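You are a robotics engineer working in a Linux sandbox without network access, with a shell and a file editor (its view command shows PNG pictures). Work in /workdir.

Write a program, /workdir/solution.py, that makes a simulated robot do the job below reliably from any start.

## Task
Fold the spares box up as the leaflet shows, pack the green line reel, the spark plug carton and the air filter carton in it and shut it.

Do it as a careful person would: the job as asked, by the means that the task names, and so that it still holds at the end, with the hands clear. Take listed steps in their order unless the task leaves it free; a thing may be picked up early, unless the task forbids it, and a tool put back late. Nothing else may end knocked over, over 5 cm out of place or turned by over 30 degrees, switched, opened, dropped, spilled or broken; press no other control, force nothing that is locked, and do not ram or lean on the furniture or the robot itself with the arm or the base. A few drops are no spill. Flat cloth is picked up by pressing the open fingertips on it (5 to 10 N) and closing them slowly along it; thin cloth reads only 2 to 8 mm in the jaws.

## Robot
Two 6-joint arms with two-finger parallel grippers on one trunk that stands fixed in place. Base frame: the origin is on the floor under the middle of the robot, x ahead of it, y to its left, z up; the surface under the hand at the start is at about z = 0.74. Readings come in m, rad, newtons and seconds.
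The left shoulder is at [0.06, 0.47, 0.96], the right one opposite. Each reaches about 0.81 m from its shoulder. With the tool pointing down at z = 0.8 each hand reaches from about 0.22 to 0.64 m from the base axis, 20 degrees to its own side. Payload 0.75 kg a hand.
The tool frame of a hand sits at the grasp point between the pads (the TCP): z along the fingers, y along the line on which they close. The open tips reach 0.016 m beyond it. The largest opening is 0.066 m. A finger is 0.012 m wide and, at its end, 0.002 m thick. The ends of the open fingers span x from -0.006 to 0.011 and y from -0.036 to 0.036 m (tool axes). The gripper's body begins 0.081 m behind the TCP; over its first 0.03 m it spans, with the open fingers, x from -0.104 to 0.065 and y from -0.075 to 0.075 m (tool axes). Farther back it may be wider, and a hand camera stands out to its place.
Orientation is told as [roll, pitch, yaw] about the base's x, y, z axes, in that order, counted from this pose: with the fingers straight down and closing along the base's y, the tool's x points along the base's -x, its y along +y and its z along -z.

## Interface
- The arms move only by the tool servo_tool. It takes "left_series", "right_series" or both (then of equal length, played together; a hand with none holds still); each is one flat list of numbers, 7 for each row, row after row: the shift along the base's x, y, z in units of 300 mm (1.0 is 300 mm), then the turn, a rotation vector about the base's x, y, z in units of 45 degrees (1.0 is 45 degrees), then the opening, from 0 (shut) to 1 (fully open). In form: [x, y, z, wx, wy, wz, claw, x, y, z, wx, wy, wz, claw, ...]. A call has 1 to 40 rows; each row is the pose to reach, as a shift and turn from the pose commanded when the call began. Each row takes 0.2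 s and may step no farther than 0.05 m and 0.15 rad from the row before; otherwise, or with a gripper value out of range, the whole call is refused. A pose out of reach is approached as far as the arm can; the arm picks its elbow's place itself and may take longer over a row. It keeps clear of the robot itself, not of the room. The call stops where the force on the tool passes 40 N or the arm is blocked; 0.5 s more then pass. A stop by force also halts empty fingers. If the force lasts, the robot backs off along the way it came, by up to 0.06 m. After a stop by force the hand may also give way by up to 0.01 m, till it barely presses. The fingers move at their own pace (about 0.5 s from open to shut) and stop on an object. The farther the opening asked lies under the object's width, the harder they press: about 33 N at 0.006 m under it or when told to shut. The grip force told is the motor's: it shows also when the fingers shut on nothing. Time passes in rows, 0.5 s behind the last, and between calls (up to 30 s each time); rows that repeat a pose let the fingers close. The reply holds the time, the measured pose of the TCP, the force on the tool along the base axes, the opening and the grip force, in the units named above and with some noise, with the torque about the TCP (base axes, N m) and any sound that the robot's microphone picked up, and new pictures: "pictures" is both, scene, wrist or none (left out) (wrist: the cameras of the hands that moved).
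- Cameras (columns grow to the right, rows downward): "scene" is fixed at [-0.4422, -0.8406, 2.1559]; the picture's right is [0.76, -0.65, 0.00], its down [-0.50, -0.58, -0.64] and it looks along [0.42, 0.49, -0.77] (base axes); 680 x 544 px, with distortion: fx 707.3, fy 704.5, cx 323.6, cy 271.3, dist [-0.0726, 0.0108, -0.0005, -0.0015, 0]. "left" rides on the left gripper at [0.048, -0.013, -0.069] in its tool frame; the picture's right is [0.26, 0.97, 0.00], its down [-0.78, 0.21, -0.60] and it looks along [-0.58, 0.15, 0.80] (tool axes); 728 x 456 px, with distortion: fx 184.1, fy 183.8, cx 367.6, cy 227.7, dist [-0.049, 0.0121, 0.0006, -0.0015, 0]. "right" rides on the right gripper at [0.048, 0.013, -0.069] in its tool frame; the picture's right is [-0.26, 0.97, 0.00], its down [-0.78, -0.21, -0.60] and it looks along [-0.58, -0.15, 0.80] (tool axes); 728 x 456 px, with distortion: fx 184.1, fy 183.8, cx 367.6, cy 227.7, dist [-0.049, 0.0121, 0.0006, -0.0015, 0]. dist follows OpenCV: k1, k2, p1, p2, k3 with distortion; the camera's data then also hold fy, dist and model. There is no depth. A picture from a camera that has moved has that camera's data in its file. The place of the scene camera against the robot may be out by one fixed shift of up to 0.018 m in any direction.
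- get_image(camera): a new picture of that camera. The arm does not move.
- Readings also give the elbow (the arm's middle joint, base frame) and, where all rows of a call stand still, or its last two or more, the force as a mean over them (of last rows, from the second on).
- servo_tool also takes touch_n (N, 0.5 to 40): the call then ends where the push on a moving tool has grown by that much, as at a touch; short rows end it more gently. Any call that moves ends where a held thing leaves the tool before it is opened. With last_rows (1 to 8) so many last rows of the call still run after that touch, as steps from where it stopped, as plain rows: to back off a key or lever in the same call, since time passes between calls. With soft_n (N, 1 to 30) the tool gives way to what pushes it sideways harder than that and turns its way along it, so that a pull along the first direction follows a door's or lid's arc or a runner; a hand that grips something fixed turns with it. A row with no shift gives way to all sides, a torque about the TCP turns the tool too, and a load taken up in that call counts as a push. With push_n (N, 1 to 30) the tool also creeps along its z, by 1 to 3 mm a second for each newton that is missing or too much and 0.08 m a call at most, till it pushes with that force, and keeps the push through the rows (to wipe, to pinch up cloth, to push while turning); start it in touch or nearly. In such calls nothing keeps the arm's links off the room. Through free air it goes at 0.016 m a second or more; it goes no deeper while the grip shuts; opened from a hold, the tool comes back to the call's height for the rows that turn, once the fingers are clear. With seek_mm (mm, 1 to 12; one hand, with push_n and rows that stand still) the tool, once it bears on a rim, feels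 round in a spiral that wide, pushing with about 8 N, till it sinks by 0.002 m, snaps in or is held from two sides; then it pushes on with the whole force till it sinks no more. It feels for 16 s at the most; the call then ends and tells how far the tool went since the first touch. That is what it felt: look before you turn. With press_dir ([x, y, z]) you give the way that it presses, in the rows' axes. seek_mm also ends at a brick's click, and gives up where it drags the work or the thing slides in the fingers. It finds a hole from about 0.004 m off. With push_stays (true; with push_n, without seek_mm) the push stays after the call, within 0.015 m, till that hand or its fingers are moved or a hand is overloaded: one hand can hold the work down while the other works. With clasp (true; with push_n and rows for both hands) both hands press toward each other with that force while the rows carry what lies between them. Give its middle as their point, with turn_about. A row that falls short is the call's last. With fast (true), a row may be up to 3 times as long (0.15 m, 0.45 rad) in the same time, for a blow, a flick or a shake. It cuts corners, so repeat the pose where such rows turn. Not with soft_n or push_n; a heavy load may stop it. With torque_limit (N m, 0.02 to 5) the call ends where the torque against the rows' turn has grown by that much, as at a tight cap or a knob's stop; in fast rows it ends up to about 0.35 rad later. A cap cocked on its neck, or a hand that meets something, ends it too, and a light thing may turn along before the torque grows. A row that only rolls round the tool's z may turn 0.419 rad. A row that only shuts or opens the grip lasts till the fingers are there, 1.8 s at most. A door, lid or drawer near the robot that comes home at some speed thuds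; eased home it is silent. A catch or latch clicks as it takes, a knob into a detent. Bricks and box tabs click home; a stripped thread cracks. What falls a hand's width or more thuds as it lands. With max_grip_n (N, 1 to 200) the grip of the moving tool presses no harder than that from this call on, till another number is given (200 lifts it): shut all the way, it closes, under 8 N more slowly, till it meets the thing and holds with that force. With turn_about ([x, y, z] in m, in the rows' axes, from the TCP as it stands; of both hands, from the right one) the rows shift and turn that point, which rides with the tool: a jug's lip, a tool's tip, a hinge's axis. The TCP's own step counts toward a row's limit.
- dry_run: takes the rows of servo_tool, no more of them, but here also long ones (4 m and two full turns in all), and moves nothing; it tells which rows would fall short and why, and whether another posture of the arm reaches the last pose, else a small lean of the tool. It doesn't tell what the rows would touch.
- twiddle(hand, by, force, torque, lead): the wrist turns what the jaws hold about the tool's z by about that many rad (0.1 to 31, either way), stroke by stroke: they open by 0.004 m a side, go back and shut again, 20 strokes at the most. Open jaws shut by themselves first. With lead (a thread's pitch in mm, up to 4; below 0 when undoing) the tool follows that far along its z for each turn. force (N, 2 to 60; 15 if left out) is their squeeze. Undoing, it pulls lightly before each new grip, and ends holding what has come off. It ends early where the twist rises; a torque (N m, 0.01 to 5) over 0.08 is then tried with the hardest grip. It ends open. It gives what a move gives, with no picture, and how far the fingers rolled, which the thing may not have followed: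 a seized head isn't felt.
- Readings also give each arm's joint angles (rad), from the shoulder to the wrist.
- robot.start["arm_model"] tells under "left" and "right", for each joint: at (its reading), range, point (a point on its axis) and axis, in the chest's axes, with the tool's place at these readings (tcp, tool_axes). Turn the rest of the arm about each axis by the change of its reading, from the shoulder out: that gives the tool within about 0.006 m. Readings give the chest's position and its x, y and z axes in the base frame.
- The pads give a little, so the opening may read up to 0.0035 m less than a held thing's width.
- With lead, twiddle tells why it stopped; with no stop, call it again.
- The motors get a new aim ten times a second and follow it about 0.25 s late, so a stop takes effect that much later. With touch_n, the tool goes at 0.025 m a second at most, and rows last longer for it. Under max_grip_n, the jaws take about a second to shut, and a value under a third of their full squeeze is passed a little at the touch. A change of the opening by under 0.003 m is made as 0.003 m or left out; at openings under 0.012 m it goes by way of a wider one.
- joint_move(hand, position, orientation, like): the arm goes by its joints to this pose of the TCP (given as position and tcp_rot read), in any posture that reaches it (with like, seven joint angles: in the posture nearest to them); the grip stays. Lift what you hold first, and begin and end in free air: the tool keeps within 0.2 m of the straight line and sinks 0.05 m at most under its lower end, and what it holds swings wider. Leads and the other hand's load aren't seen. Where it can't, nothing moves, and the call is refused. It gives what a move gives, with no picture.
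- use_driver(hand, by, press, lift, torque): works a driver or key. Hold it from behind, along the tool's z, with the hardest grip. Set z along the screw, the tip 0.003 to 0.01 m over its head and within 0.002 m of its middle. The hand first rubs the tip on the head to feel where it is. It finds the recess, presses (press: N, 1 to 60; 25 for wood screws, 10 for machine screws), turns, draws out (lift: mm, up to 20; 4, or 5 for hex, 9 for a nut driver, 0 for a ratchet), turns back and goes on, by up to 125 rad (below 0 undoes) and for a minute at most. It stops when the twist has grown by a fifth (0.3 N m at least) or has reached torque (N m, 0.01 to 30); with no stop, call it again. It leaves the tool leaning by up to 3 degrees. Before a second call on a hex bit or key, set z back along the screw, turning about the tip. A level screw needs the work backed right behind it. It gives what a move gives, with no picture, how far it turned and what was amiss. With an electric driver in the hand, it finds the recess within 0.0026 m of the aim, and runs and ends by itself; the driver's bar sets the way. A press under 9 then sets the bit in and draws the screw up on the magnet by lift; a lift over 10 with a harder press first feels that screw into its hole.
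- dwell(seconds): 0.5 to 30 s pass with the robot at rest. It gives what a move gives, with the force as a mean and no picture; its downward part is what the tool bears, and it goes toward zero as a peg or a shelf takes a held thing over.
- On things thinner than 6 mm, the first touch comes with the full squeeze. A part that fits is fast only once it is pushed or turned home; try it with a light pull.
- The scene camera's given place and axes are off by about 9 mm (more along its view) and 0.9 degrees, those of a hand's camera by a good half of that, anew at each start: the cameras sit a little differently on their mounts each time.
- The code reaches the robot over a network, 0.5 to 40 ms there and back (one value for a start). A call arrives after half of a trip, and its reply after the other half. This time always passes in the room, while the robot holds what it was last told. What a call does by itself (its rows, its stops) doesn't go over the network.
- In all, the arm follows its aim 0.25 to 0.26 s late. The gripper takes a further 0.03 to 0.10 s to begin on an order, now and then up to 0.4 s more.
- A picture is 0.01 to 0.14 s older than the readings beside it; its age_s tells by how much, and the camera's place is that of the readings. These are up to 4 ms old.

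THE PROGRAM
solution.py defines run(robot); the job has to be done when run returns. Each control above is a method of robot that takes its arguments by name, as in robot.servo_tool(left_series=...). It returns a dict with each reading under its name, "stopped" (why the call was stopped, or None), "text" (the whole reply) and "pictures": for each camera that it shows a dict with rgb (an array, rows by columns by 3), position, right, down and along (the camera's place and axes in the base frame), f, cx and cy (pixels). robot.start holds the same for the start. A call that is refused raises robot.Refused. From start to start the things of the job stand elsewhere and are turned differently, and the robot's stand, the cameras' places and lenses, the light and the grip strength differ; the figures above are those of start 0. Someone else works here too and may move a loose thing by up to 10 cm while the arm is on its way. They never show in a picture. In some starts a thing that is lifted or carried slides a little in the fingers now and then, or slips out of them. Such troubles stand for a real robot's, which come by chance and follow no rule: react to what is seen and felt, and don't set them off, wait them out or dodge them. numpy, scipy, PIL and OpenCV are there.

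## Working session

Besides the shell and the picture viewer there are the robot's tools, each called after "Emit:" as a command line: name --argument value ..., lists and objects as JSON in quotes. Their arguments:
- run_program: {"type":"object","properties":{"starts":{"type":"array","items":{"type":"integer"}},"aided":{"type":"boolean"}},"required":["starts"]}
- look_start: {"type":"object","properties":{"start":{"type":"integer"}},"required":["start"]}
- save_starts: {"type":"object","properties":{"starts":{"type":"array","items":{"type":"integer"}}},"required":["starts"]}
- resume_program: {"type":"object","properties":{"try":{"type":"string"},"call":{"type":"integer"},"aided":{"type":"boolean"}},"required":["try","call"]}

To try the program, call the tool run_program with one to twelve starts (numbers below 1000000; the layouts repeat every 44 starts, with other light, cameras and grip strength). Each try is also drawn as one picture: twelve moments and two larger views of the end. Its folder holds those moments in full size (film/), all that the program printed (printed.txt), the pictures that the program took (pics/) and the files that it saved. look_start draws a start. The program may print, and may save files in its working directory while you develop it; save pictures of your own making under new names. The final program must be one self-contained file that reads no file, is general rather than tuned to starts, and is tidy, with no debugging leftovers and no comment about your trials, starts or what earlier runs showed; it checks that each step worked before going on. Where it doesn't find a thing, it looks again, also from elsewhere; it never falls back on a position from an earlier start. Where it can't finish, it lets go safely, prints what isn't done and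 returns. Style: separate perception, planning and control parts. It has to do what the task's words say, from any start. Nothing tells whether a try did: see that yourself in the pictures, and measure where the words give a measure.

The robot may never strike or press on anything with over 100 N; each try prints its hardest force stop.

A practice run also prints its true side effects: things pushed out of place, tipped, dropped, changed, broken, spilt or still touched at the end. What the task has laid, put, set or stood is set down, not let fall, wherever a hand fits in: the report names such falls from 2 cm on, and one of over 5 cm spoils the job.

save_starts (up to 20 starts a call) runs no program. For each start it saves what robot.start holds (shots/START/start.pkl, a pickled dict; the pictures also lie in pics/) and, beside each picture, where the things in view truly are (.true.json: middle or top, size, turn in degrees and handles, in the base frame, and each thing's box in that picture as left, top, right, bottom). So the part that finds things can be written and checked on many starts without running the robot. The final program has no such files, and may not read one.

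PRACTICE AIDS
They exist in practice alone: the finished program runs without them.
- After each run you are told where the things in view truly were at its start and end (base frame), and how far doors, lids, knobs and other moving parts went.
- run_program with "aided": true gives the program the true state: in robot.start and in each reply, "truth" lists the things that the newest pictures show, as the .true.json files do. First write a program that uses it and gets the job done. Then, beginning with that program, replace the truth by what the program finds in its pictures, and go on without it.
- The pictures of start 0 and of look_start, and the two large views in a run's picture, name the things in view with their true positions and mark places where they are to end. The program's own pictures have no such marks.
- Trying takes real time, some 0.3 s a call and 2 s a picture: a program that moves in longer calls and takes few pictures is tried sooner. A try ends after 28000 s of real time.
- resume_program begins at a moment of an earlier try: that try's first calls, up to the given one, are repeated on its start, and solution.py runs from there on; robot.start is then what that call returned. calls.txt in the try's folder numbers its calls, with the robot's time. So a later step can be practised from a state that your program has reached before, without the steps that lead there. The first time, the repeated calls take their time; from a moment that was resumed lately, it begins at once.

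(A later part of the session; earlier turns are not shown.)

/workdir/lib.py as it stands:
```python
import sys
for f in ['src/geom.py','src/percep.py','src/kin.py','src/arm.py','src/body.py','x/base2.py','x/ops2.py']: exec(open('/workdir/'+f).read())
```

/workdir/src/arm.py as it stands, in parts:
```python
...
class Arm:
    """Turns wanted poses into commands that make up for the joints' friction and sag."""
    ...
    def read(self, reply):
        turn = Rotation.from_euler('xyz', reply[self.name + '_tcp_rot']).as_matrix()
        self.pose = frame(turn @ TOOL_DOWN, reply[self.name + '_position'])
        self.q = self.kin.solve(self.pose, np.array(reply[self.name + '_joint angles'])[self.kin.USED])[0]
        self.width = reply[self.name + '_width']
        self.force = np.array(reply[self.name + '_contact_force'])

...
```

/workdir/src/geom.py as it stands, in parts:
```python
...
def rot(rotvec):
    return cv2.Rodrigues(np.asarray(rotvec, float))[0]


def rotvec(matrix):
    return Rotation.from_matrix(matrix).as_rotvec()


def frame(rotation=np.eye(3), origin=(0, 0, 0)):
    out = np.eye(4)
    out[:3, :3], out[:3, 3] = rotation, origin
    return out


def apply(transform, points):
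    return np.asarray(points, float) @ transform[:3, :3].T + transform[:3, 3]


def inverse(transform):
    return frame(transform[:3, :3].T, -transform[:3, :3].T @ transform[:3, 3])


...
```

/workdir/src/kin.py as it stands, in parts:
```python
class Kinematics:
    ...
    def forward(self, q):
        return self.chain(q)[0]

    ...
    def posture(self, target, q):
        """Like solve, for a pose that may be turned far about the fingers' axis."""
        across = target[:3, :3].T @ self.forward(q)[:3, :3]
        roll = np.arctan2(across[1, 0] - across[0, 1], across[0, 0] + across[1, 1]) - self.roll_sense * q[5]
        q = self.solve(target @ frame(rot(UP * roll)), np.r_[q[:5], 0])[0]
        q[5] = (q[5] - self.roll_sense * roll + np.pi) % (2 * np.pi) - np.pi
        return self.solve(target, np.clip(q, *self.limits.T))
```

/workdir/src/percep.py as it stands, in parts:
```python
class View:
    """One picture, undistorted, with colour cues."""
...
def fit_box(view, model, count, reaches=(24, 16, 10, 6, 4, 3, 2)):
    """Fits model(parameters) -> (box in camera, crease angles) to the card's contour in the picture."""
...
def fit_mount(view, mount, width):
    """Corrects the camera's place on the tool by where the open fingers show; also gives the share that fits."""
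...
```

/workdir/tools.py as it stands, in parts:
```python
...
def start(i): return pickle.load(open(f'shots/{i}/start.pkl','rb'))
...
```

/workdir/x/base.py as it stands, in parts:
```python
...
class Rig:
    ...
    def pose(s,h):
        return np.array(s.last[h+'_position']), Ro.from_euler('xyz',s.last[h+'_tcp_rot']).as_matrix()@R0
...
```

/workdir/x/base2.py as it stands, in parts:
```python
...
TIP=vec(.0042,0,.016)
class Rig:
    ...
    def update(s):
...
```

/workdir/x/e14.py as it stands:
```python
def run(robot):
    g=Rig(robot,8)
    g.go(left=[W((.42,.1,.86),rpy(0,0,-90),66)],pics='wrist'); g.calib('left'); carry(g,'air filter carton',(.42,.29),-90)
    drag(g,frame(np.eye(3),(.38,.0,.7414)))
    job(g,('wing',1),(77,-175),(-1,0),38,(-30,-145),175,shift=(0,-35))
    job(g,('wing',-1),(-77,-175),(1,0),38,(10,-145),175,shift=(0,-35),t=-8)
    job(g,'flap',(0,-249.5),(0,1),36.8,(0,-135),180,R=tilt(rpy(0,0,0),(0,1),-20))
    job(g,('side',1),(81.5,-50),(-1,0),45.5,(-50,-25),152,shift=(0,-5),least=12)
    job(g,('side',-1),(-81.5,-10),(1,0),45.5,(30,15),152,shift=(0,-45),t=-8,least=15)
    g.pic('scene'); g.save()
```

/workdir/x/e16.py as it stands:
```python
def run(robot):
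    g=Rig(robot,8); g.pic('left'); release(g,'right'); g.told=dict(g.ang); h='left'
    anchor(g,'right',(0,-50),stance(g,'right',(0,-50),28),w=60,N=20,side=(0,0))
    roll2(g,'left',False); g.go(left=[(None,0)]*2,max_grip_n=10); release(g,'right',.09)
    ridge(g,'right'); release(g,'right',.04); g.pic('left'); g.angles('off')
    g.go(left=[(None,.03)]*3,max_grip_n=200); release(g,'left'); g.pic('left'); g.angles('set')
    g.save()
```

```bash
cd /workdir
cat > t15.py <<'E'
exec(open('lib.py').read())
import tools,glob
from scipy.optimize import least_squares
class R: pass
s0=tools.start(8); A={h:Arm(h,s0) for h in('left','right')}; nom={};mount={}
for h,a in A.items():
    v=View(s0['pictures'][h]); nom[h]=inverse(a.pose)@v.pose; mount[h],q=fit_mount(v,nom[h],.066)
g=Rig.__new__(Rig); g.ang={}; D={'left':[],'right':[]}
for run in ['041','044','045','046','048','049','053','057','060','062','064']:
    try: L=pickle.load(open('runs/%s_start8/log.pkl'%run,'rb'))
    except Exception as e: continue
    try:
        S=pickle.load(open('runs/%s_start8/snaps.pkl'%run,'rb')); g.ang=pickle.loads(S[min(S,key=lambda t:t or 0)])[2]
    except Exception: pass
    for n,r in L:
        g.last=r; g.update()
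        if 't' in r: continue
        for h in A:
            if h not in r['pictures']: continue
            v=View(r['pictures'][h]); T=v.pose@inverse(nom[h])
            if T[2,3]<.80: continue
            E=lambda x: frame(rot(x[3:]*.04),x[:3]*.008)
            f=fit_box(v,lambda x:(inverse(T@E(x)@mount[h])@g.box,g.ang),6,(32,24,16,10,6,4,3,2))
            if not f or f['support']<80: continue
            q=A[h].kin.posture(T,A[h].q)[0]; D[h].append((run,n,q,T,T@E(f['x']),f['support']))
pickle.dump(D,open('/tmp/D.pkl','wb'))
for h in D:
    kin=A[h].kin
    def res(x,kind):
        out=[]
        for run,n,q,T,Tt,s in D[h]:
            P=kin.forward(q+x[:6]) if kind else T@frame(rot(x[3:6]),x[:3])
            if kind==2: P=P@frame(rot(x[9:12]),x[6:9])
            out.append(np.r_[(apply(P,TIP)-apply(Tt,TIP))*1000,np.degrees(rotvec(P[:3,:3]@Tt[:3,:3].T))])
        return np.array(out)
    for kind in(0,1,2):
        r=least_squares(lambda x:np.r_[(res(x,kind)*[1,1,1,2,2,2]).ravel(),x*5],np.zeros(12),loss='soft_l1',f_scale=2)
        print(h,len(D[h]),kind,np.round(r.x*1000),'rms',res(r.x,kind).std(0),'med',np.median(np.abs(res(r.x,kind)),0))
        if kind==1:
            for d,e in list(zip(D[h],res(r.x,1)))[::2]: print('   ',d[0],d[1],np.round(np.degrees(d[2])),e,d[5])
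E
python3 t15.py 2>&1 | cut -c1-170
```

```text
left 30 0 [ -1.  -1.  -4.  -5.  18. -27.   0.   0.   0.   0.   0.   0.] rms [2.5 3.1 2.1 1.1 0.9 0.6] med [1.2 2.2 1.5 0.4 0.7 0.3]
left 30 1 [-17.  -3.  -1.  34.  17.  -8.   0.   0.   0.   0.   0.   0.] rms [1.6 2.4 1.5 1.2 0.6 0.3] med [0.9 1.3 0.4 0.4 0.5 0.3]
    041 4 [ 46.  38.  69.   0.  73. -44.] [-1.5  0.2 -1.7 -0.5  0.1  0.1] 126
    041 32 [ 60.  60.  41.  18.  56. 142.] [ 1.1 -2.5 -0.5  0.6  0.2 -0.2] 163
    044 6 [ 57.  60.  42.  20.  59. 134.] [-0.6 -1.5  0.   0.2 -0.2 -0.2] 129
    045 22 [ 59.  39.  79.  11.  49. 136.] [-0.  -4.  -0.2  1.  -0.  -0.3] 127
    046 51 [ 61.  21. 108.  -3.  51. 148.] [-0.  -1.3 -1.5  1.7 -0.1 -0.5] 110
    048 22 [ 54.  19. 110.  -1.  46. 136.] [-0.7 -2.4  1.   1.1  0.1  0.3] 80
    049 7 [44. 29. 91. -0. 61. 36.] [-2.3  3.4 -0.5 -1.  -0.7 -0.1] 84
    049 22 [ 39.  26. 103.  12.  44.  21.] [ 0.6  1.3  1.4  0.2  0.3 -0. ] 91
    053 12 [27. 41. 81. 35. 69. -1.] [-1.1  0.1  2.7  0.4 -0.7  0.4] 117
    057 19 [ 45.  36.  84.  25.  46. 114.] [ 1.1  2.4 -2.9 -0.1  1.4  0.7] 119
    060 4 [ 58.  63.  32.  15.  72. 137.] [ 0.2 -3.1 -0.2  0.7 -0.4 -0.4] 180
    060 31 [ 44.  37.  83.  26.  48. 110.] [ 1.9  2.5 -2.5 -0.1  1.3  0.3] 114
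    060 69 [ 38.  26. 107.  42.  38.  90.] [ 0.   0.7 -0.4 -0.1 -0.1  0.3] 102
    062 2 [ 38.  28. 103.  41.  40.  90.] [ 0.2  0.4 -0.7  0.2  0.6  0.4] 89
    064 24 [ 32.  25. 118.  68.  34. -26.] [ 1.3 -0.3 -0.4 -0.7 -0.3 -0.6] 155
left 30 2 [-16.  -3.  -1.  33.  16.  -3.  -1.  -0.  -0.  -3.   4.   3.] rms [1.6 2.2 1.5 1.2 0.6 0.3] med [0.8 1.  0.5 0.3 0.4 0.3]
right 28 0 [  3.  -2.   1. -35.   1.  -8.   0.   0.   0.   0.   0.   0.] rms [2.9 2.4 2.  1.5 0.9 0.7] med [2.1 2.2 1.4 0.8 0.6 0.6]
right 28 1 [ 21.  -3.  10. -40. -35.  37.   0.   0.   0.   0.   0.   0.] rms [1.9 1.7 1.4 0.6 1.  0.4] med [1.  0.8 0.6 0.3 0.7 0.3]
    041 37 [ 31.  40.  77.  16.  69. 115.] [-0.2  0.5 -0.5 -0.2 -0.   0.1] 104
    041 60 [ 55.  13. 123.  -1.  32. 151.] [ 4.4 -0.9  0.   0.1  1.1  0.6] 101
    041 74 [ 52.  15. 121.  -0.  34. 147.] [ 2.5  0.2  0.5  0.3  1.2 -0.1] 99
    044 3 [ 44.  11. 123.   1.  37. 138.] [ 0.8  1.1 -0.3 -0.1  0.8 -0.3] 96
    045 13 [ 32.  14. 122.  16.  37.  26.] [-3.  -0.7 -4.1  0.1 -1.8  0.1] 80
    045 35 [ 38.  57.  47.  19.  79. 132.] [ 1.   2.7 -0.2 -0.1  0.1  0.3] 141
    046 20 [ 68.  37.  84.  -5.  48. 169.] [ 0.2 -0.1  1.3  0.6  0.6 -0.2] 158
    046 39 [ 49.  34.  87.  18.  46. 135.] [-1.  -1.  -0.9  0.4  0.6 -0.3] 137
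    049 9 [ 51.  32.  92.  22.  36. 133.] [ 0.6 -0.5  0.1  0.2  0.7  0.4] 165
    053 19 [ 65.  51.  53.  -1.  62. 162.] [-0.1  5.1  0.2 -2.6  0.6  0.5] 184
    057 24 [ 62.  28.  92.  -2.  59. 157.] [ 1.4  1.1  1.4  0.4  0.9 -0.5] 149
    060 8 [ 42.  15. 117.   6.  39.  44.] [-1.1  0.5 -2.3 -0.5 -1.9  0.7] 100
    060 36 [ 63.  29.  90.  -2.  59. 161.] [ 1.7  1.5  1.5  0.5  1.  -0.5] 153
    062 7 [ 30.  10. 127.  32.  33.  11.] [ 5.8 -1.1 -0.4 -0.3  2.   1. ] 147
right 28 2 [ 19.   3.   2. -35. -27.  16.  -0.  -1.  -1. -14.   0.  16.] rms [1.8 1.6 1.3 0.7 0.8 0.5] med [0.8 0.9 0.7 0.2 0.4 0.4]
```

```bash
cd /workdir; ls; ls src x; wc -l src/*.py x/base2.py x/ops2.py x/e14.py x/e16.py x/e21.py
```

```text
__pycache__
lib.py
mk.sh
pics
rect.py
runs
shots
solution.py
src
start0
summ.py
t1.py
t10.py
t11.py
t12.py
t13.py
t14.py
t15.py
t2.py
t3.py
t4.py
t5.py
t6.py
t7.py
t8.py
t9.py
tools.py
tri.py
v
x
src:
arm.py
body.py
geom.py
kin.py
percep.py

x:
base.py
base2.py
e1.py
e10.py
e11.py
e12.py
e13.py
e14.py
e15.py
e16.py
e17.py
e18.py
e19.py
e2.py
e20.py
e21.py
e3.py
e4.py
e5.py
e6.py
e7.py
e8.py
e9.py
ops.py
ops2.py
   54 src/arm.py
   22 src/body.py
   90 src/geom.py
   50 src/kin.py
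  200 src/percep.py
  126 x/base2.py
  220 x/ops2.py
   10 x/e14.py
    7 x/e16.py
   20 x/e21.py
  799 total
```

```bash
cd /workdir; cat src/geom.py src/percep.py
```

```text
import numpy as np
import cv2
from scipy.spatial.transform import Rotation

MM = 1e-3
UP = np.array([0., 0., 1.])


def vec(*values):
    return np.array(values, float)


def unit(v):
    return v / np.linalg.norm(v)


def rot(rotvec):
    return cv2.Rodrigues(np.asarray(rotvec, float))[0]


def rotvec(matrix):
    return Rotation.from_matrix(matrix).as_rotvec()


def frame(rotation=np.eye(3), origin=(0, 0, 0)):
    out = np.eye(4)
    out[:3, :3], out[:3, 3] = rotation, origin
    return out


def apply(transform, points):
    return np.asarray(points, float) @ transform[:3, :3].T + transform[:3, 3]


def inverse(transform):
    return frame(transform[:3, :3].T, -transform[:3, :3].T @ transform[:3, 3])


def turn_about(point, rotation_vector):
    rotation = rot(rotation_vector)
    return frame(rotation, point - rotation @ point)


# The blank, in mm: x across, y towards the front wall, z up from the card's mid-plane.
CARD = 2.7


def both_halves(half):
    return half + [(-x, y) for x, y in reversed(half)]


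def blank_panels():
    """name -> (parent, point on the crease, direction away from the crease, outline)."""
    panels = {
        'base': (None, None, None, both_halves([(81.5, -71.6), (81.5, 71.6)])),
        'front': ('base', (0, 71.6), (0, 1), both_halves([(83, 71.6), (83, 115.5), (79, 115.5), (79, 116.5)])),
        'top': ('front', (0, 116.5), (0, 1), both_halves([(79, 116.5), (79, 123.5)])),
        'inner': ('top', (0, 123.5), (0, 1), both_halves(
            [(79, 123.5), (76.5, 165), (62, 165), (60.5, 168), (30.5, 168), (29, 165)])),
        'back': ('base', (0, -71.6), (0, -1), both_halves([(83, -116.5), (83, -71.6)])),
        'lid': ('back', (0, -116.5), (0, -1), both_halves([(79, -249.5), (79, -243), (77, -243), (77, -116.5)])),
        'flap': ('lid', (0, -249.5), (0, -1), both_halves([(61.5, -286.3), (73, -249.5)])),
    }
    for s in (1, -1):
        def mirror(points):
            return [(s * x, y) for x, y in points][::s]
        panels['side', s] = ('base', (s * 81.5, 0), (s, 0), mirror(
            [(81.5, -68.3), (127, -68.3), (127, 68.3), (81.5, 68.3)]))
        panels['front ear', s] = (('side', s), (0, 68.3), (0, 1), mirror(
            [(85, 68.3), (126, 68.3), (126, 106), (116, 126.3), (85, 126.3)]))
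        panels['back ear', s] = (('side', s), (0, -68.3), (0, -1), mirror(
            [(85, -120.3), (116, -120.3), (126, -100), (126, -68.3), (85, -68.3)]))
        panels['wing', s] = ('lid', (s * 77, 0), (s, 0), mirror(
            [(77, -243), (115, -228), (115, -162), (107.5, -147), (98.5, -135), (88, -126), (77, -122)]))
    return panels


PANELS = blank_panels()


def panel_frames(angles):
    """Each panel's flat coordinates -> box frame (m), for crease angles in degrees."""
    frames = {}
    for name, (parent, point, away, _) in PANELS.items():
        if parent is None:
            frames[name] = np.eye(4)
        else:
            axis = vec(away[1], -away[0], 0) * np.radians(angles.get(name, 0))
            frames[name] = frames[parent] @ turn_about(vec(*point, 0) * MM, axis)
    return frames


class View:
    """One picture, undistorted, with colour cues."""

    def __init__(self, picture):
        self.K = np.array([[picture['f'], 0, picture['cx']], [0, picture['fy'], picture['cy']], [0, 0, 1.]])
        axes = np.array([picture['right'], picture['down'], picture['along']], float).T
        u, _, vt = np.linalg.svd(axes)
        self.pose = frame(u @ vt, picture['position'])
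        self.rgb = cv2.undistort(np.ascontiguousarray(picture['rgb']), self.K, np.array(picture['dist'], float))
        self.size = self.rgb.shape[:2]
        self.colour = cv2.GaussianBlur(self.rgb.astype(np.float32), (0, 0), 0.7)

    def project(self, points):
        depth = np.maximum(points[..., 2:], 1e-3)
        return points[..., :2] / depth * self.K[[0, 1], [0, 1]] + self.K[:2, 2]

    def ray(self, pixels):
        xy = (np.asarray(pixels, float) - self.K[:2, 2]) / self.K[[0, 1], [0, 1]]
        return np.concatenate([xy, np.ones_like(xy[..., :1])], -1)

    def sample(self, pixels, image=None):
        pixels = np.asarray(pixels, np.float32)
        return cv2.remap(self.colour if image is None else image, pixels[..., 0], pixels[..., 1], cv2.INTER_LINEAR)

    def inside(self, pixels, margin=0):
        return np.all((pixels >= margin) & (pixels < vec(*self.size[::-1]) - 1 - margin), -1)


def warmth(colour):
    """Above 0 on card, below 0 on the green table."""
    return (colour[..., 0] - colour[..., 1]) / (colour[..., 1] + 25)


def outline_samples(spacing=4.):
    """Points along every panel's outline (flat, m) with the outline's direction and panel index."""
    points, along, owner = [], [], []
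    for index, (_, _, _, outline) in enumerate(PANELS.values()):
        corners = np.array(outline, float)
        for a, b in zip(corners, np.roll(corners, -1, 0)):
            count = int(np.linalg.norm(b - a) / spacing)
            for k in range(count):
                points.append([*(a + (b - a) * (k + .5) / count), 0])
                along.append([*unit(b - a), 0])
                owner.append(index)
    return np.array(points) * MM, np.array(along), np.array(owner)


OUTLINE = outline_samples()


def fill(mask, view, polygon, value=1):
    """Draws a polygon given in camera coordinates, clipped in front of the lens."""
    near, kept = 0.012, []
    for a, b in zip(polygon, np.roll(polygon, -1, 0)):
        if a[2] >= near:
            kept.append(a)
        if (a[2] >= near) != (b[2] >= near):
            kept.append(a + (b - a) * (near - a[2]) / (b[2] - a[2]))
    if len(kept) > 2:
        cv2.fillPoly(mask, [np.round(view.project(np.array(kept)) * 8).astype(np.int32)], value, shift=3)


def card_mask(view, box_in_camera, angles):
    mask = np.zeros(view.size, np.uint8)
    for name, place in panel_frames(angles).items():
        outline = np.array(PANELS[name][3], float)
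        for height in (-CARD / 2, 0, CARD / 2):
            fill(mask, view, apply(box_in_camera @ place, np.c_[outline, np.full(len(outline), height)] * MM))
    return mask


def place_points(box_in_camera, angles, points, owner):
    frames = np.array([box_in_camera @ f for f in panel_frames(angles).values()])[owner]
    return np.einsum('nij,nj->ni', frames[:, :3, :3], points) + frames[:, :3, 3]


def silhouette(view, box_in_camera, angles):
    """Model points on the card's outer contour, with their pixels and outward image normals."""
    points, along, owner = OUTLINE
    mid = place_points(box_in_camera, angles, points, owner)
    pixels = view.project(mid)
    tangent = view.project(place_points(box_in_camera, angles, points + along * 1e-4, owner)) - pixels
    normal = tangent[:, ::-1] * (1, -1) / (np.linalg.norm(tangent, axis=1, keepdims=True) + 1e-9)
    inward = np.c_[-along[:, 1], along[:, 0], along[:, 2]]
    body = view.project(place_points(box_in_camera, angles, points + inward * 1e-3, owner)) - pixels
    normal *= -np.sign(np.sum(body * normal, 1, keepdims=True))
    lift = view.project(place_points(box_in_camera, angles, points + UP * CARD * MM / 2, owner)) - pixels
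    face = np.sign(np.sum(lift * normal, 1, keepdims=True))
    points, pixels = points + face * UP * CARD * MM / 2, pixels + face * lift
    keep = view.inside(pixels, 5) & (mid[:, 2] > 0.02)
    if keep.any():
        mask = card_mask(view, box_in_camera, angles).astype(np.float32)
        keep &= view.sample(pixels[:, None] + normal[:, None] * vec(2.5, 4)[:, None], mask).max(1) < 0.3
    return points[keep], owner[keep], pixels[keep], normal[keep]


def find_card_edges(view, pixels, normal, reach):
    """Offset along each normal of the nearest card-to-table border, and whether one was found."""
    steps = np.arange(-reach - 4, reach + 4.1, 0.5)
    colour = view.sample(pixels[:, None] + normal[:, None] * steps[:, None])
    warm, light = warmth(colour), colour[..., 1]
    red = colour[..., 0] - colour[..., 1]
    inner, outer = slice(2, -14), slice(14, -2)
    good = ((warm[:, inner] > -0.005) & (warm[:, outer] < -0.06) & (light[:, inner] > 45) & (light[:, outer] > 35)
            & (colour[:, inner, 0] > 1.12 * colour[:, inner, 2]))
    middle = (red[:, inner] + red[:, outer]) / 2
    before, after = red[:, 8:-8] - middle, red[:, 9:-7] - middle
    good &= (before >= 0) & (after < 0)
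    offset = steps[8:-8] + 0.5 * before / np.maximum(before - after, 1e-3)
    best = np.argmin(np.where(good, np.abs(offset), 1e3), 1)
    rows = np.arange(len(best))
    return offset[rows, best], good[rows, best]


def robust_step(residual, jacobian, scale, prior_residual):
    """One reweighted Gauss-Newton step; parameters are in units of their prior spread."""
    weight = np.ones(len(residual))
    for _ in range(6):
        normal = (jacobian.T * weight) @ jacobian / scale ** 2 + np.eye(jacobian.shape[1])
        step = np.linalg.solve(normal, (jacobian.T * weight) @ residual / scale ** 2 - prior_residual)
        weight = 1 / (1 + ((residual - jacobian @ step) / (0.6 * scale)) ** 2) ** 1.5
    return step, np.linalg.inv(normal)


def fit_box(view, model, count, reaches=(24, 16, 10, 6, 4, 3, 2)):
    """Fits model(parameters) -> (box in camera, crease angles) to the card's contour in the picture."""
    x = np.zeros(count)
    for reach in reaches:
        box, angles = model(x)
        points, owner, pixels, normal = silhouette(view, box, angles)
        if len(points) < 8:
            return None
        offset, found = find_card_edges(view, pixels, normal, reach)
        points, owner, pixels, normal, offset = (a[found] for a in (points, owner, pixels, normal, offset))
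        if len(points) < 8:
            return None
        start = view.project(place_points(box, angles, points, owner))
        jacobian = np.stack([np.sum((view.project(place_points(*model(x + d), points, owner)) - start) * normal, 1)
                             for d in np.eye(count) * 1e-3], 1) / 1e-3
        step, spread = robust_step(offset, jacobian, max(1., reach / 3), x)
        x = x + step
    misfit = np.abs(offset - jacobian @ step)
    return dict(x=x, spread=spread, support=int((misfit < 1).sum()), rms=float(np.sqrt(np.mean(misfit ** 2))),
                pixels=pixels + normal * offset[:, None], owner=owner[misfit < 1])


# The fingers' outlines as the hand's camera sees them, in mm (tool x, outward from the pad, tool z):
# first the finger on the camera's side, then the other one.
FINGER_OUTLINES = np.array([[(15.4, 8.7, -10), (9.5, 0, 15.4), (-0.9, -0.1, 15.4), (-7.2, 1.4, -10)],
                            [(14.9, 8.3, -10), (9.3, -0.6, 15.4), (-0.9, -0.5, 15.4), (-8.2, 0.7, -10)]])


def finger_samples(camera_side, width):
    """Points along both outlines (tool frame), their directions, and which finger they are on."""
    points, along = [], []
    for side, outline in zip((camera_side, -camera_side), FINGER_OUTLINES):
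        corners = (outline * MM + (0, width / 2, 0)) * (1, side, 1)
        for a, b, shares in zip(corners, corners[1:], (np.linspace(0, .9, 10), np.linspace(.2, .8, 6),
                                                       np.linspace(.1, 1, 10))):
            points += [a + (b - a) * share for share in shares]
            along += [unit(b - a)] * len(shares)
    return np.array(points), np.array(along), np.repeat([0, 1], len(points) // 2)


def find_finger_edges(view, pixels, normal, reach):
    steps = np.arange(-reach - 3, reach + 3.1, 0.5)
    light = view.sample(pixels[:, None] + normal[:, None] * steps[:, None]).max(-1)
    inner, outer = light[:, :-12], light[:, 12:]
    before, after = light[:, 6:-6] - (inner + outer) / 2, light[:, 7:-5] - (inner + outer) / 2
    good = (inner < 75) & (outer > 1.5 * inner + 20) & (before <= 0) & (after > 0)
    offset = steps[6:-6] + 0.5 * before / np.minimum(before - after, -1e-3)
    best = np.argmin(np.where(good, np.abs(offset), 1e3), 1)
    rows = np.arange(len(best))
    return offset[rows, best], good[rows, best]


def fit_mount(view, mount, width):
    """Corrects the camera's place on the tool by where the open fingers show; also gives the share that fits."""
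    points, along, finger = finger_samples(np.sign(mount[1, 3]), width)

    def moved(x):
        return frame(mount[:3, :3] @ rot(x[3:] * 0.01), mount[:3, 3] + x[:3] * 4 * MM)

    def seen(x, points):
        return view.project(apply(inverse(moved(x)), points))

    x = np.zeros(6)
    for reach in (24, 16, 10, 6, 3, 2, 2):
        pixels = seen(x, points)
        tangent = seen(x, points + along * 1e-4) - pixels
        normal = tangent[:, ::-1] * (1, -1) / np.linalg.norm(tangent, axis=1, keepdims=True)
        middle = np.array([pixels[finger == k].mean(0) for k in (0, 1)])[finger]
        normal *= np.sign(np.sum((pixels - middle) * normal, 1, keepdims=True))
        offset, found = find_finger_edges(view, pixels, normal, reach)
        jacobian = np.stack([np.sum((seen(x + d, points) - pixels) * normal, 1) for d in np.eye(6) * 1e-3], 1) / 1e-3
        step, _ = robust_step(offset[found], jacobian[found], max(0.7, reach / 3), x)
        x = x + step
    return moved(x), np.mean(found & (np.abs(offset - jacobian @ step) < 0.7))
```

```bash
cd /workdir; cat src/kin.py src/arm.py src/body.py
```

```text
class Kinematics:
    """One arm's six turning joints, from the model that the robot tells."""

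    USED = [0, 1, 3, 4, 5, 6]

    def __init__(self, model, chest):
        self.home = np.array(model['at'], float)[self.USED]
        self.limits = np.array(model['range'], float)[self.USED]
        self.points = apply(chest, np.array(model['point'], float)[self.USED])
        self.axes = np.array([chest[:3, :3] @ unit(np.array(model['axis'][i], float)) for i in self.USED])
        u, _, vt = np.linalg.svd(np.array(model['tool_axes'], float).T)
        self.tool = chest @ frame(u @ vt, model['tcp'])
        self.roll_sense = np.sign(self.axes[5] @ self.tool[:3, 2])

    def chain(self, q):
        """The tool's pose, and each joint's point and axis."""
        place, points, axes = np.eye(4), [], []
        for point, axis, change in zip(self.points, self.axes, q - self.home):
            points.append(apply(place, point))
            axes.append(place[:3, :3] @ axis)
            place = place @ turn_about(point, axis * change)
        return place @ self.tool, np.array(points), np.array(axes)

    def forward(self, q):
        return self.chain(q)[0]

    def jacobian(self, q):
        pose, points, axes = self.chain(q)
        return pose, np.r_[np.cross(axes, pose[:3, 3] - points).T, axes.T]

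    def solve(self, target, q):
        """Joint angles near q for the pose, and the distance by which they miss it."""
        for _ in range(40):
            pose, jacobian = self.jacobian(q)
            error = np.r_[target[:3, 3] - pose[:3, 3], rotvec(target[:3, :3] @ pose[:3, :3].T)]
            if np.abs(error).max() < 1e-5:
                break
            step = np.linalg.solve(jacobian.T @ jacobian + 1e-5 * np.eye(6), jacobian.T @ error)
            q = np.clip(q + step / max(1., np.abs(step).max() / 0.4), *self.limits.T)
        return q, np.linalg.norm(error[:3]) + 0.1 * np.linalg.norm(error[3:])

    def posture(self, target, q):
        """Like solve, for a pose that may be turned far about the fingers' axis."""
        across = target[:3, :3].T @ self.forward(q)[:3, :3]
        roll = np.arctan2(across[1, 0] - across[0, 1], across[0, 0] + across[1, 1]) - self.roll_sense * q[5]
        q = self.solve(target @ frame(rot(UP * roll)), np.r_[q[:5], 0])[0]
        q[5] = (q[5] - self.roll_sense * roll + np.pi) % (2 * np.pi) - np.pi
        return self.solve(target, np.clip(q, *self.limits.T))


TOOL_DOWN = np.diag([-1., 1., -1.])
FULL_OPENING = 0.066


def between(a, b, share):
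    turn = rotvec(b[:3, :3] @ a[:3, :3].T)
    return frame(rot(turn * share) @ a[:3, :3], a[:3, 3] + (b[:3, 3] - a[:3, 3]) * share)


def gap(a, b):
    return np.linalg.norm(b[:3, 3] - a[:3, 3]), np.linalg.norm(rotvec(b[:3, :3] @ a[:3, :3].T))


class Arm:
    """Turns wanted poses into commands that make up for the joints' friction and sag."""

    SLACK = vec(5, 10.5, 8, 3.3, 2.6, 6.3) * 1e-3

    def __init__(self, name, start):
        self.name = name
        chest = frame(np.array(start['chest axes'], float).T, start['chest position'])
        self.kin = Kinematics(start['arm_model'][name], chest)
        self.read(start)
        self.command, self.aim = self.pose.copy(), self.q.copy()
        self.heading, self.sag = np.zeros(6), vec(0, -10, -4, 0, 0, 0) * 1e-3
        self.opening = min(self.width, FULL_OPENING)

    def read(self, reply):
        turn = Rotation.from_euler('xyz', reply[self.name + '_tcp_rot']).as_matrix()
        self.pose = frame(turn @ TOOL_DOWN, reply[self.name + '_position'])
        self.q = self.kin.solve(self.pose, np.array(reply[self.name + '_joint angles'])[self.kin.USED])[0]
        self.width = reply[self.name + '_width']
        self.force = np.array(reply[self.name + '_contact_force'])

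    def rows(self, joints, openings):
        """For each wanted posture: the pose to command, the opening, the posture and the joints' headings."""
        out, last, heading = [], self.aim, self.heading
        for q, opening in zip(joints, openings):
            heading = np.clip(heading + (q - last) / 1.5e-3, -1, 1)
            out.append((self.kin.forward(q + self.sag + self.SLACK * heading), opening, q, heading))
            last = q
        return out

    def learn_sag(self, before):
        """After a move through free air: joints that slid, or stuck short of their aim, tell their sag."""
        error = self.q - self.aim
        telling = ((self.q - before) * self.heading > 1.5e-3) | (error * self.heading < 0)
        self.sag -= 0.5 * telling * (np.abs(self.heading) > 0.9) * np.clip(error, -0.02, 0.02)

    def rebase(self):
        """The next rows start from where the joints are, with no direction of travel."""
        self.aim, self.heading = self.q.copy(), np.zeros(6)


def hand_spheres(width):
    """The hand's bulk in its tool frame: rows of x, y, z, radius (m); the first ten are the fingers."""
    half = width / MM / 2
    spheres = [(x, s * (half + y), z, r) for x, y, z, r in
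               ((4, 1, 13, 3), (4, 4, 0, 7), (2, 8, -20, 12), (0, 13, -42, 17), (0, 14, -65, 18)) for s in (1, -1)]
    spheres += [(x, s * y, -95, r) for x, y, r in ((0, 60, 20), (15, 32, 18), (-15, 32, 18)) for s in (1, -1)]
    spheres += [(18, 0, -95, 18), (-18, 0, -95, 18), (55, 0, -78, 18), (-45, 0, -125, 15), (-80, 0, -122, 30),
                (0, 0, -130, 32), (0, 0, -170, 30), (0, 0, -207, 32)]
    return np.array(spheres) * MM


def arm_spheres(kin, q, width):
    pose, points, _ = kin.chain(q)
    hand = hand_spheres(width)
    forearm = points[4] + np.linspace(0.12, 1, 7)[:, None] * (points[2] - points[4])
    return np.r_[np.c_[apply(pose, hand[:, :3]), hand[:, 3]], np.c_[forearm, np.full(7, 0.028)]]


def clearance(a, b):
    return (np.linalg.norm(a[:, None, :3] - b[:, :3], axis=2) - a[:, None, 3] - b[:, 3]).min()
```

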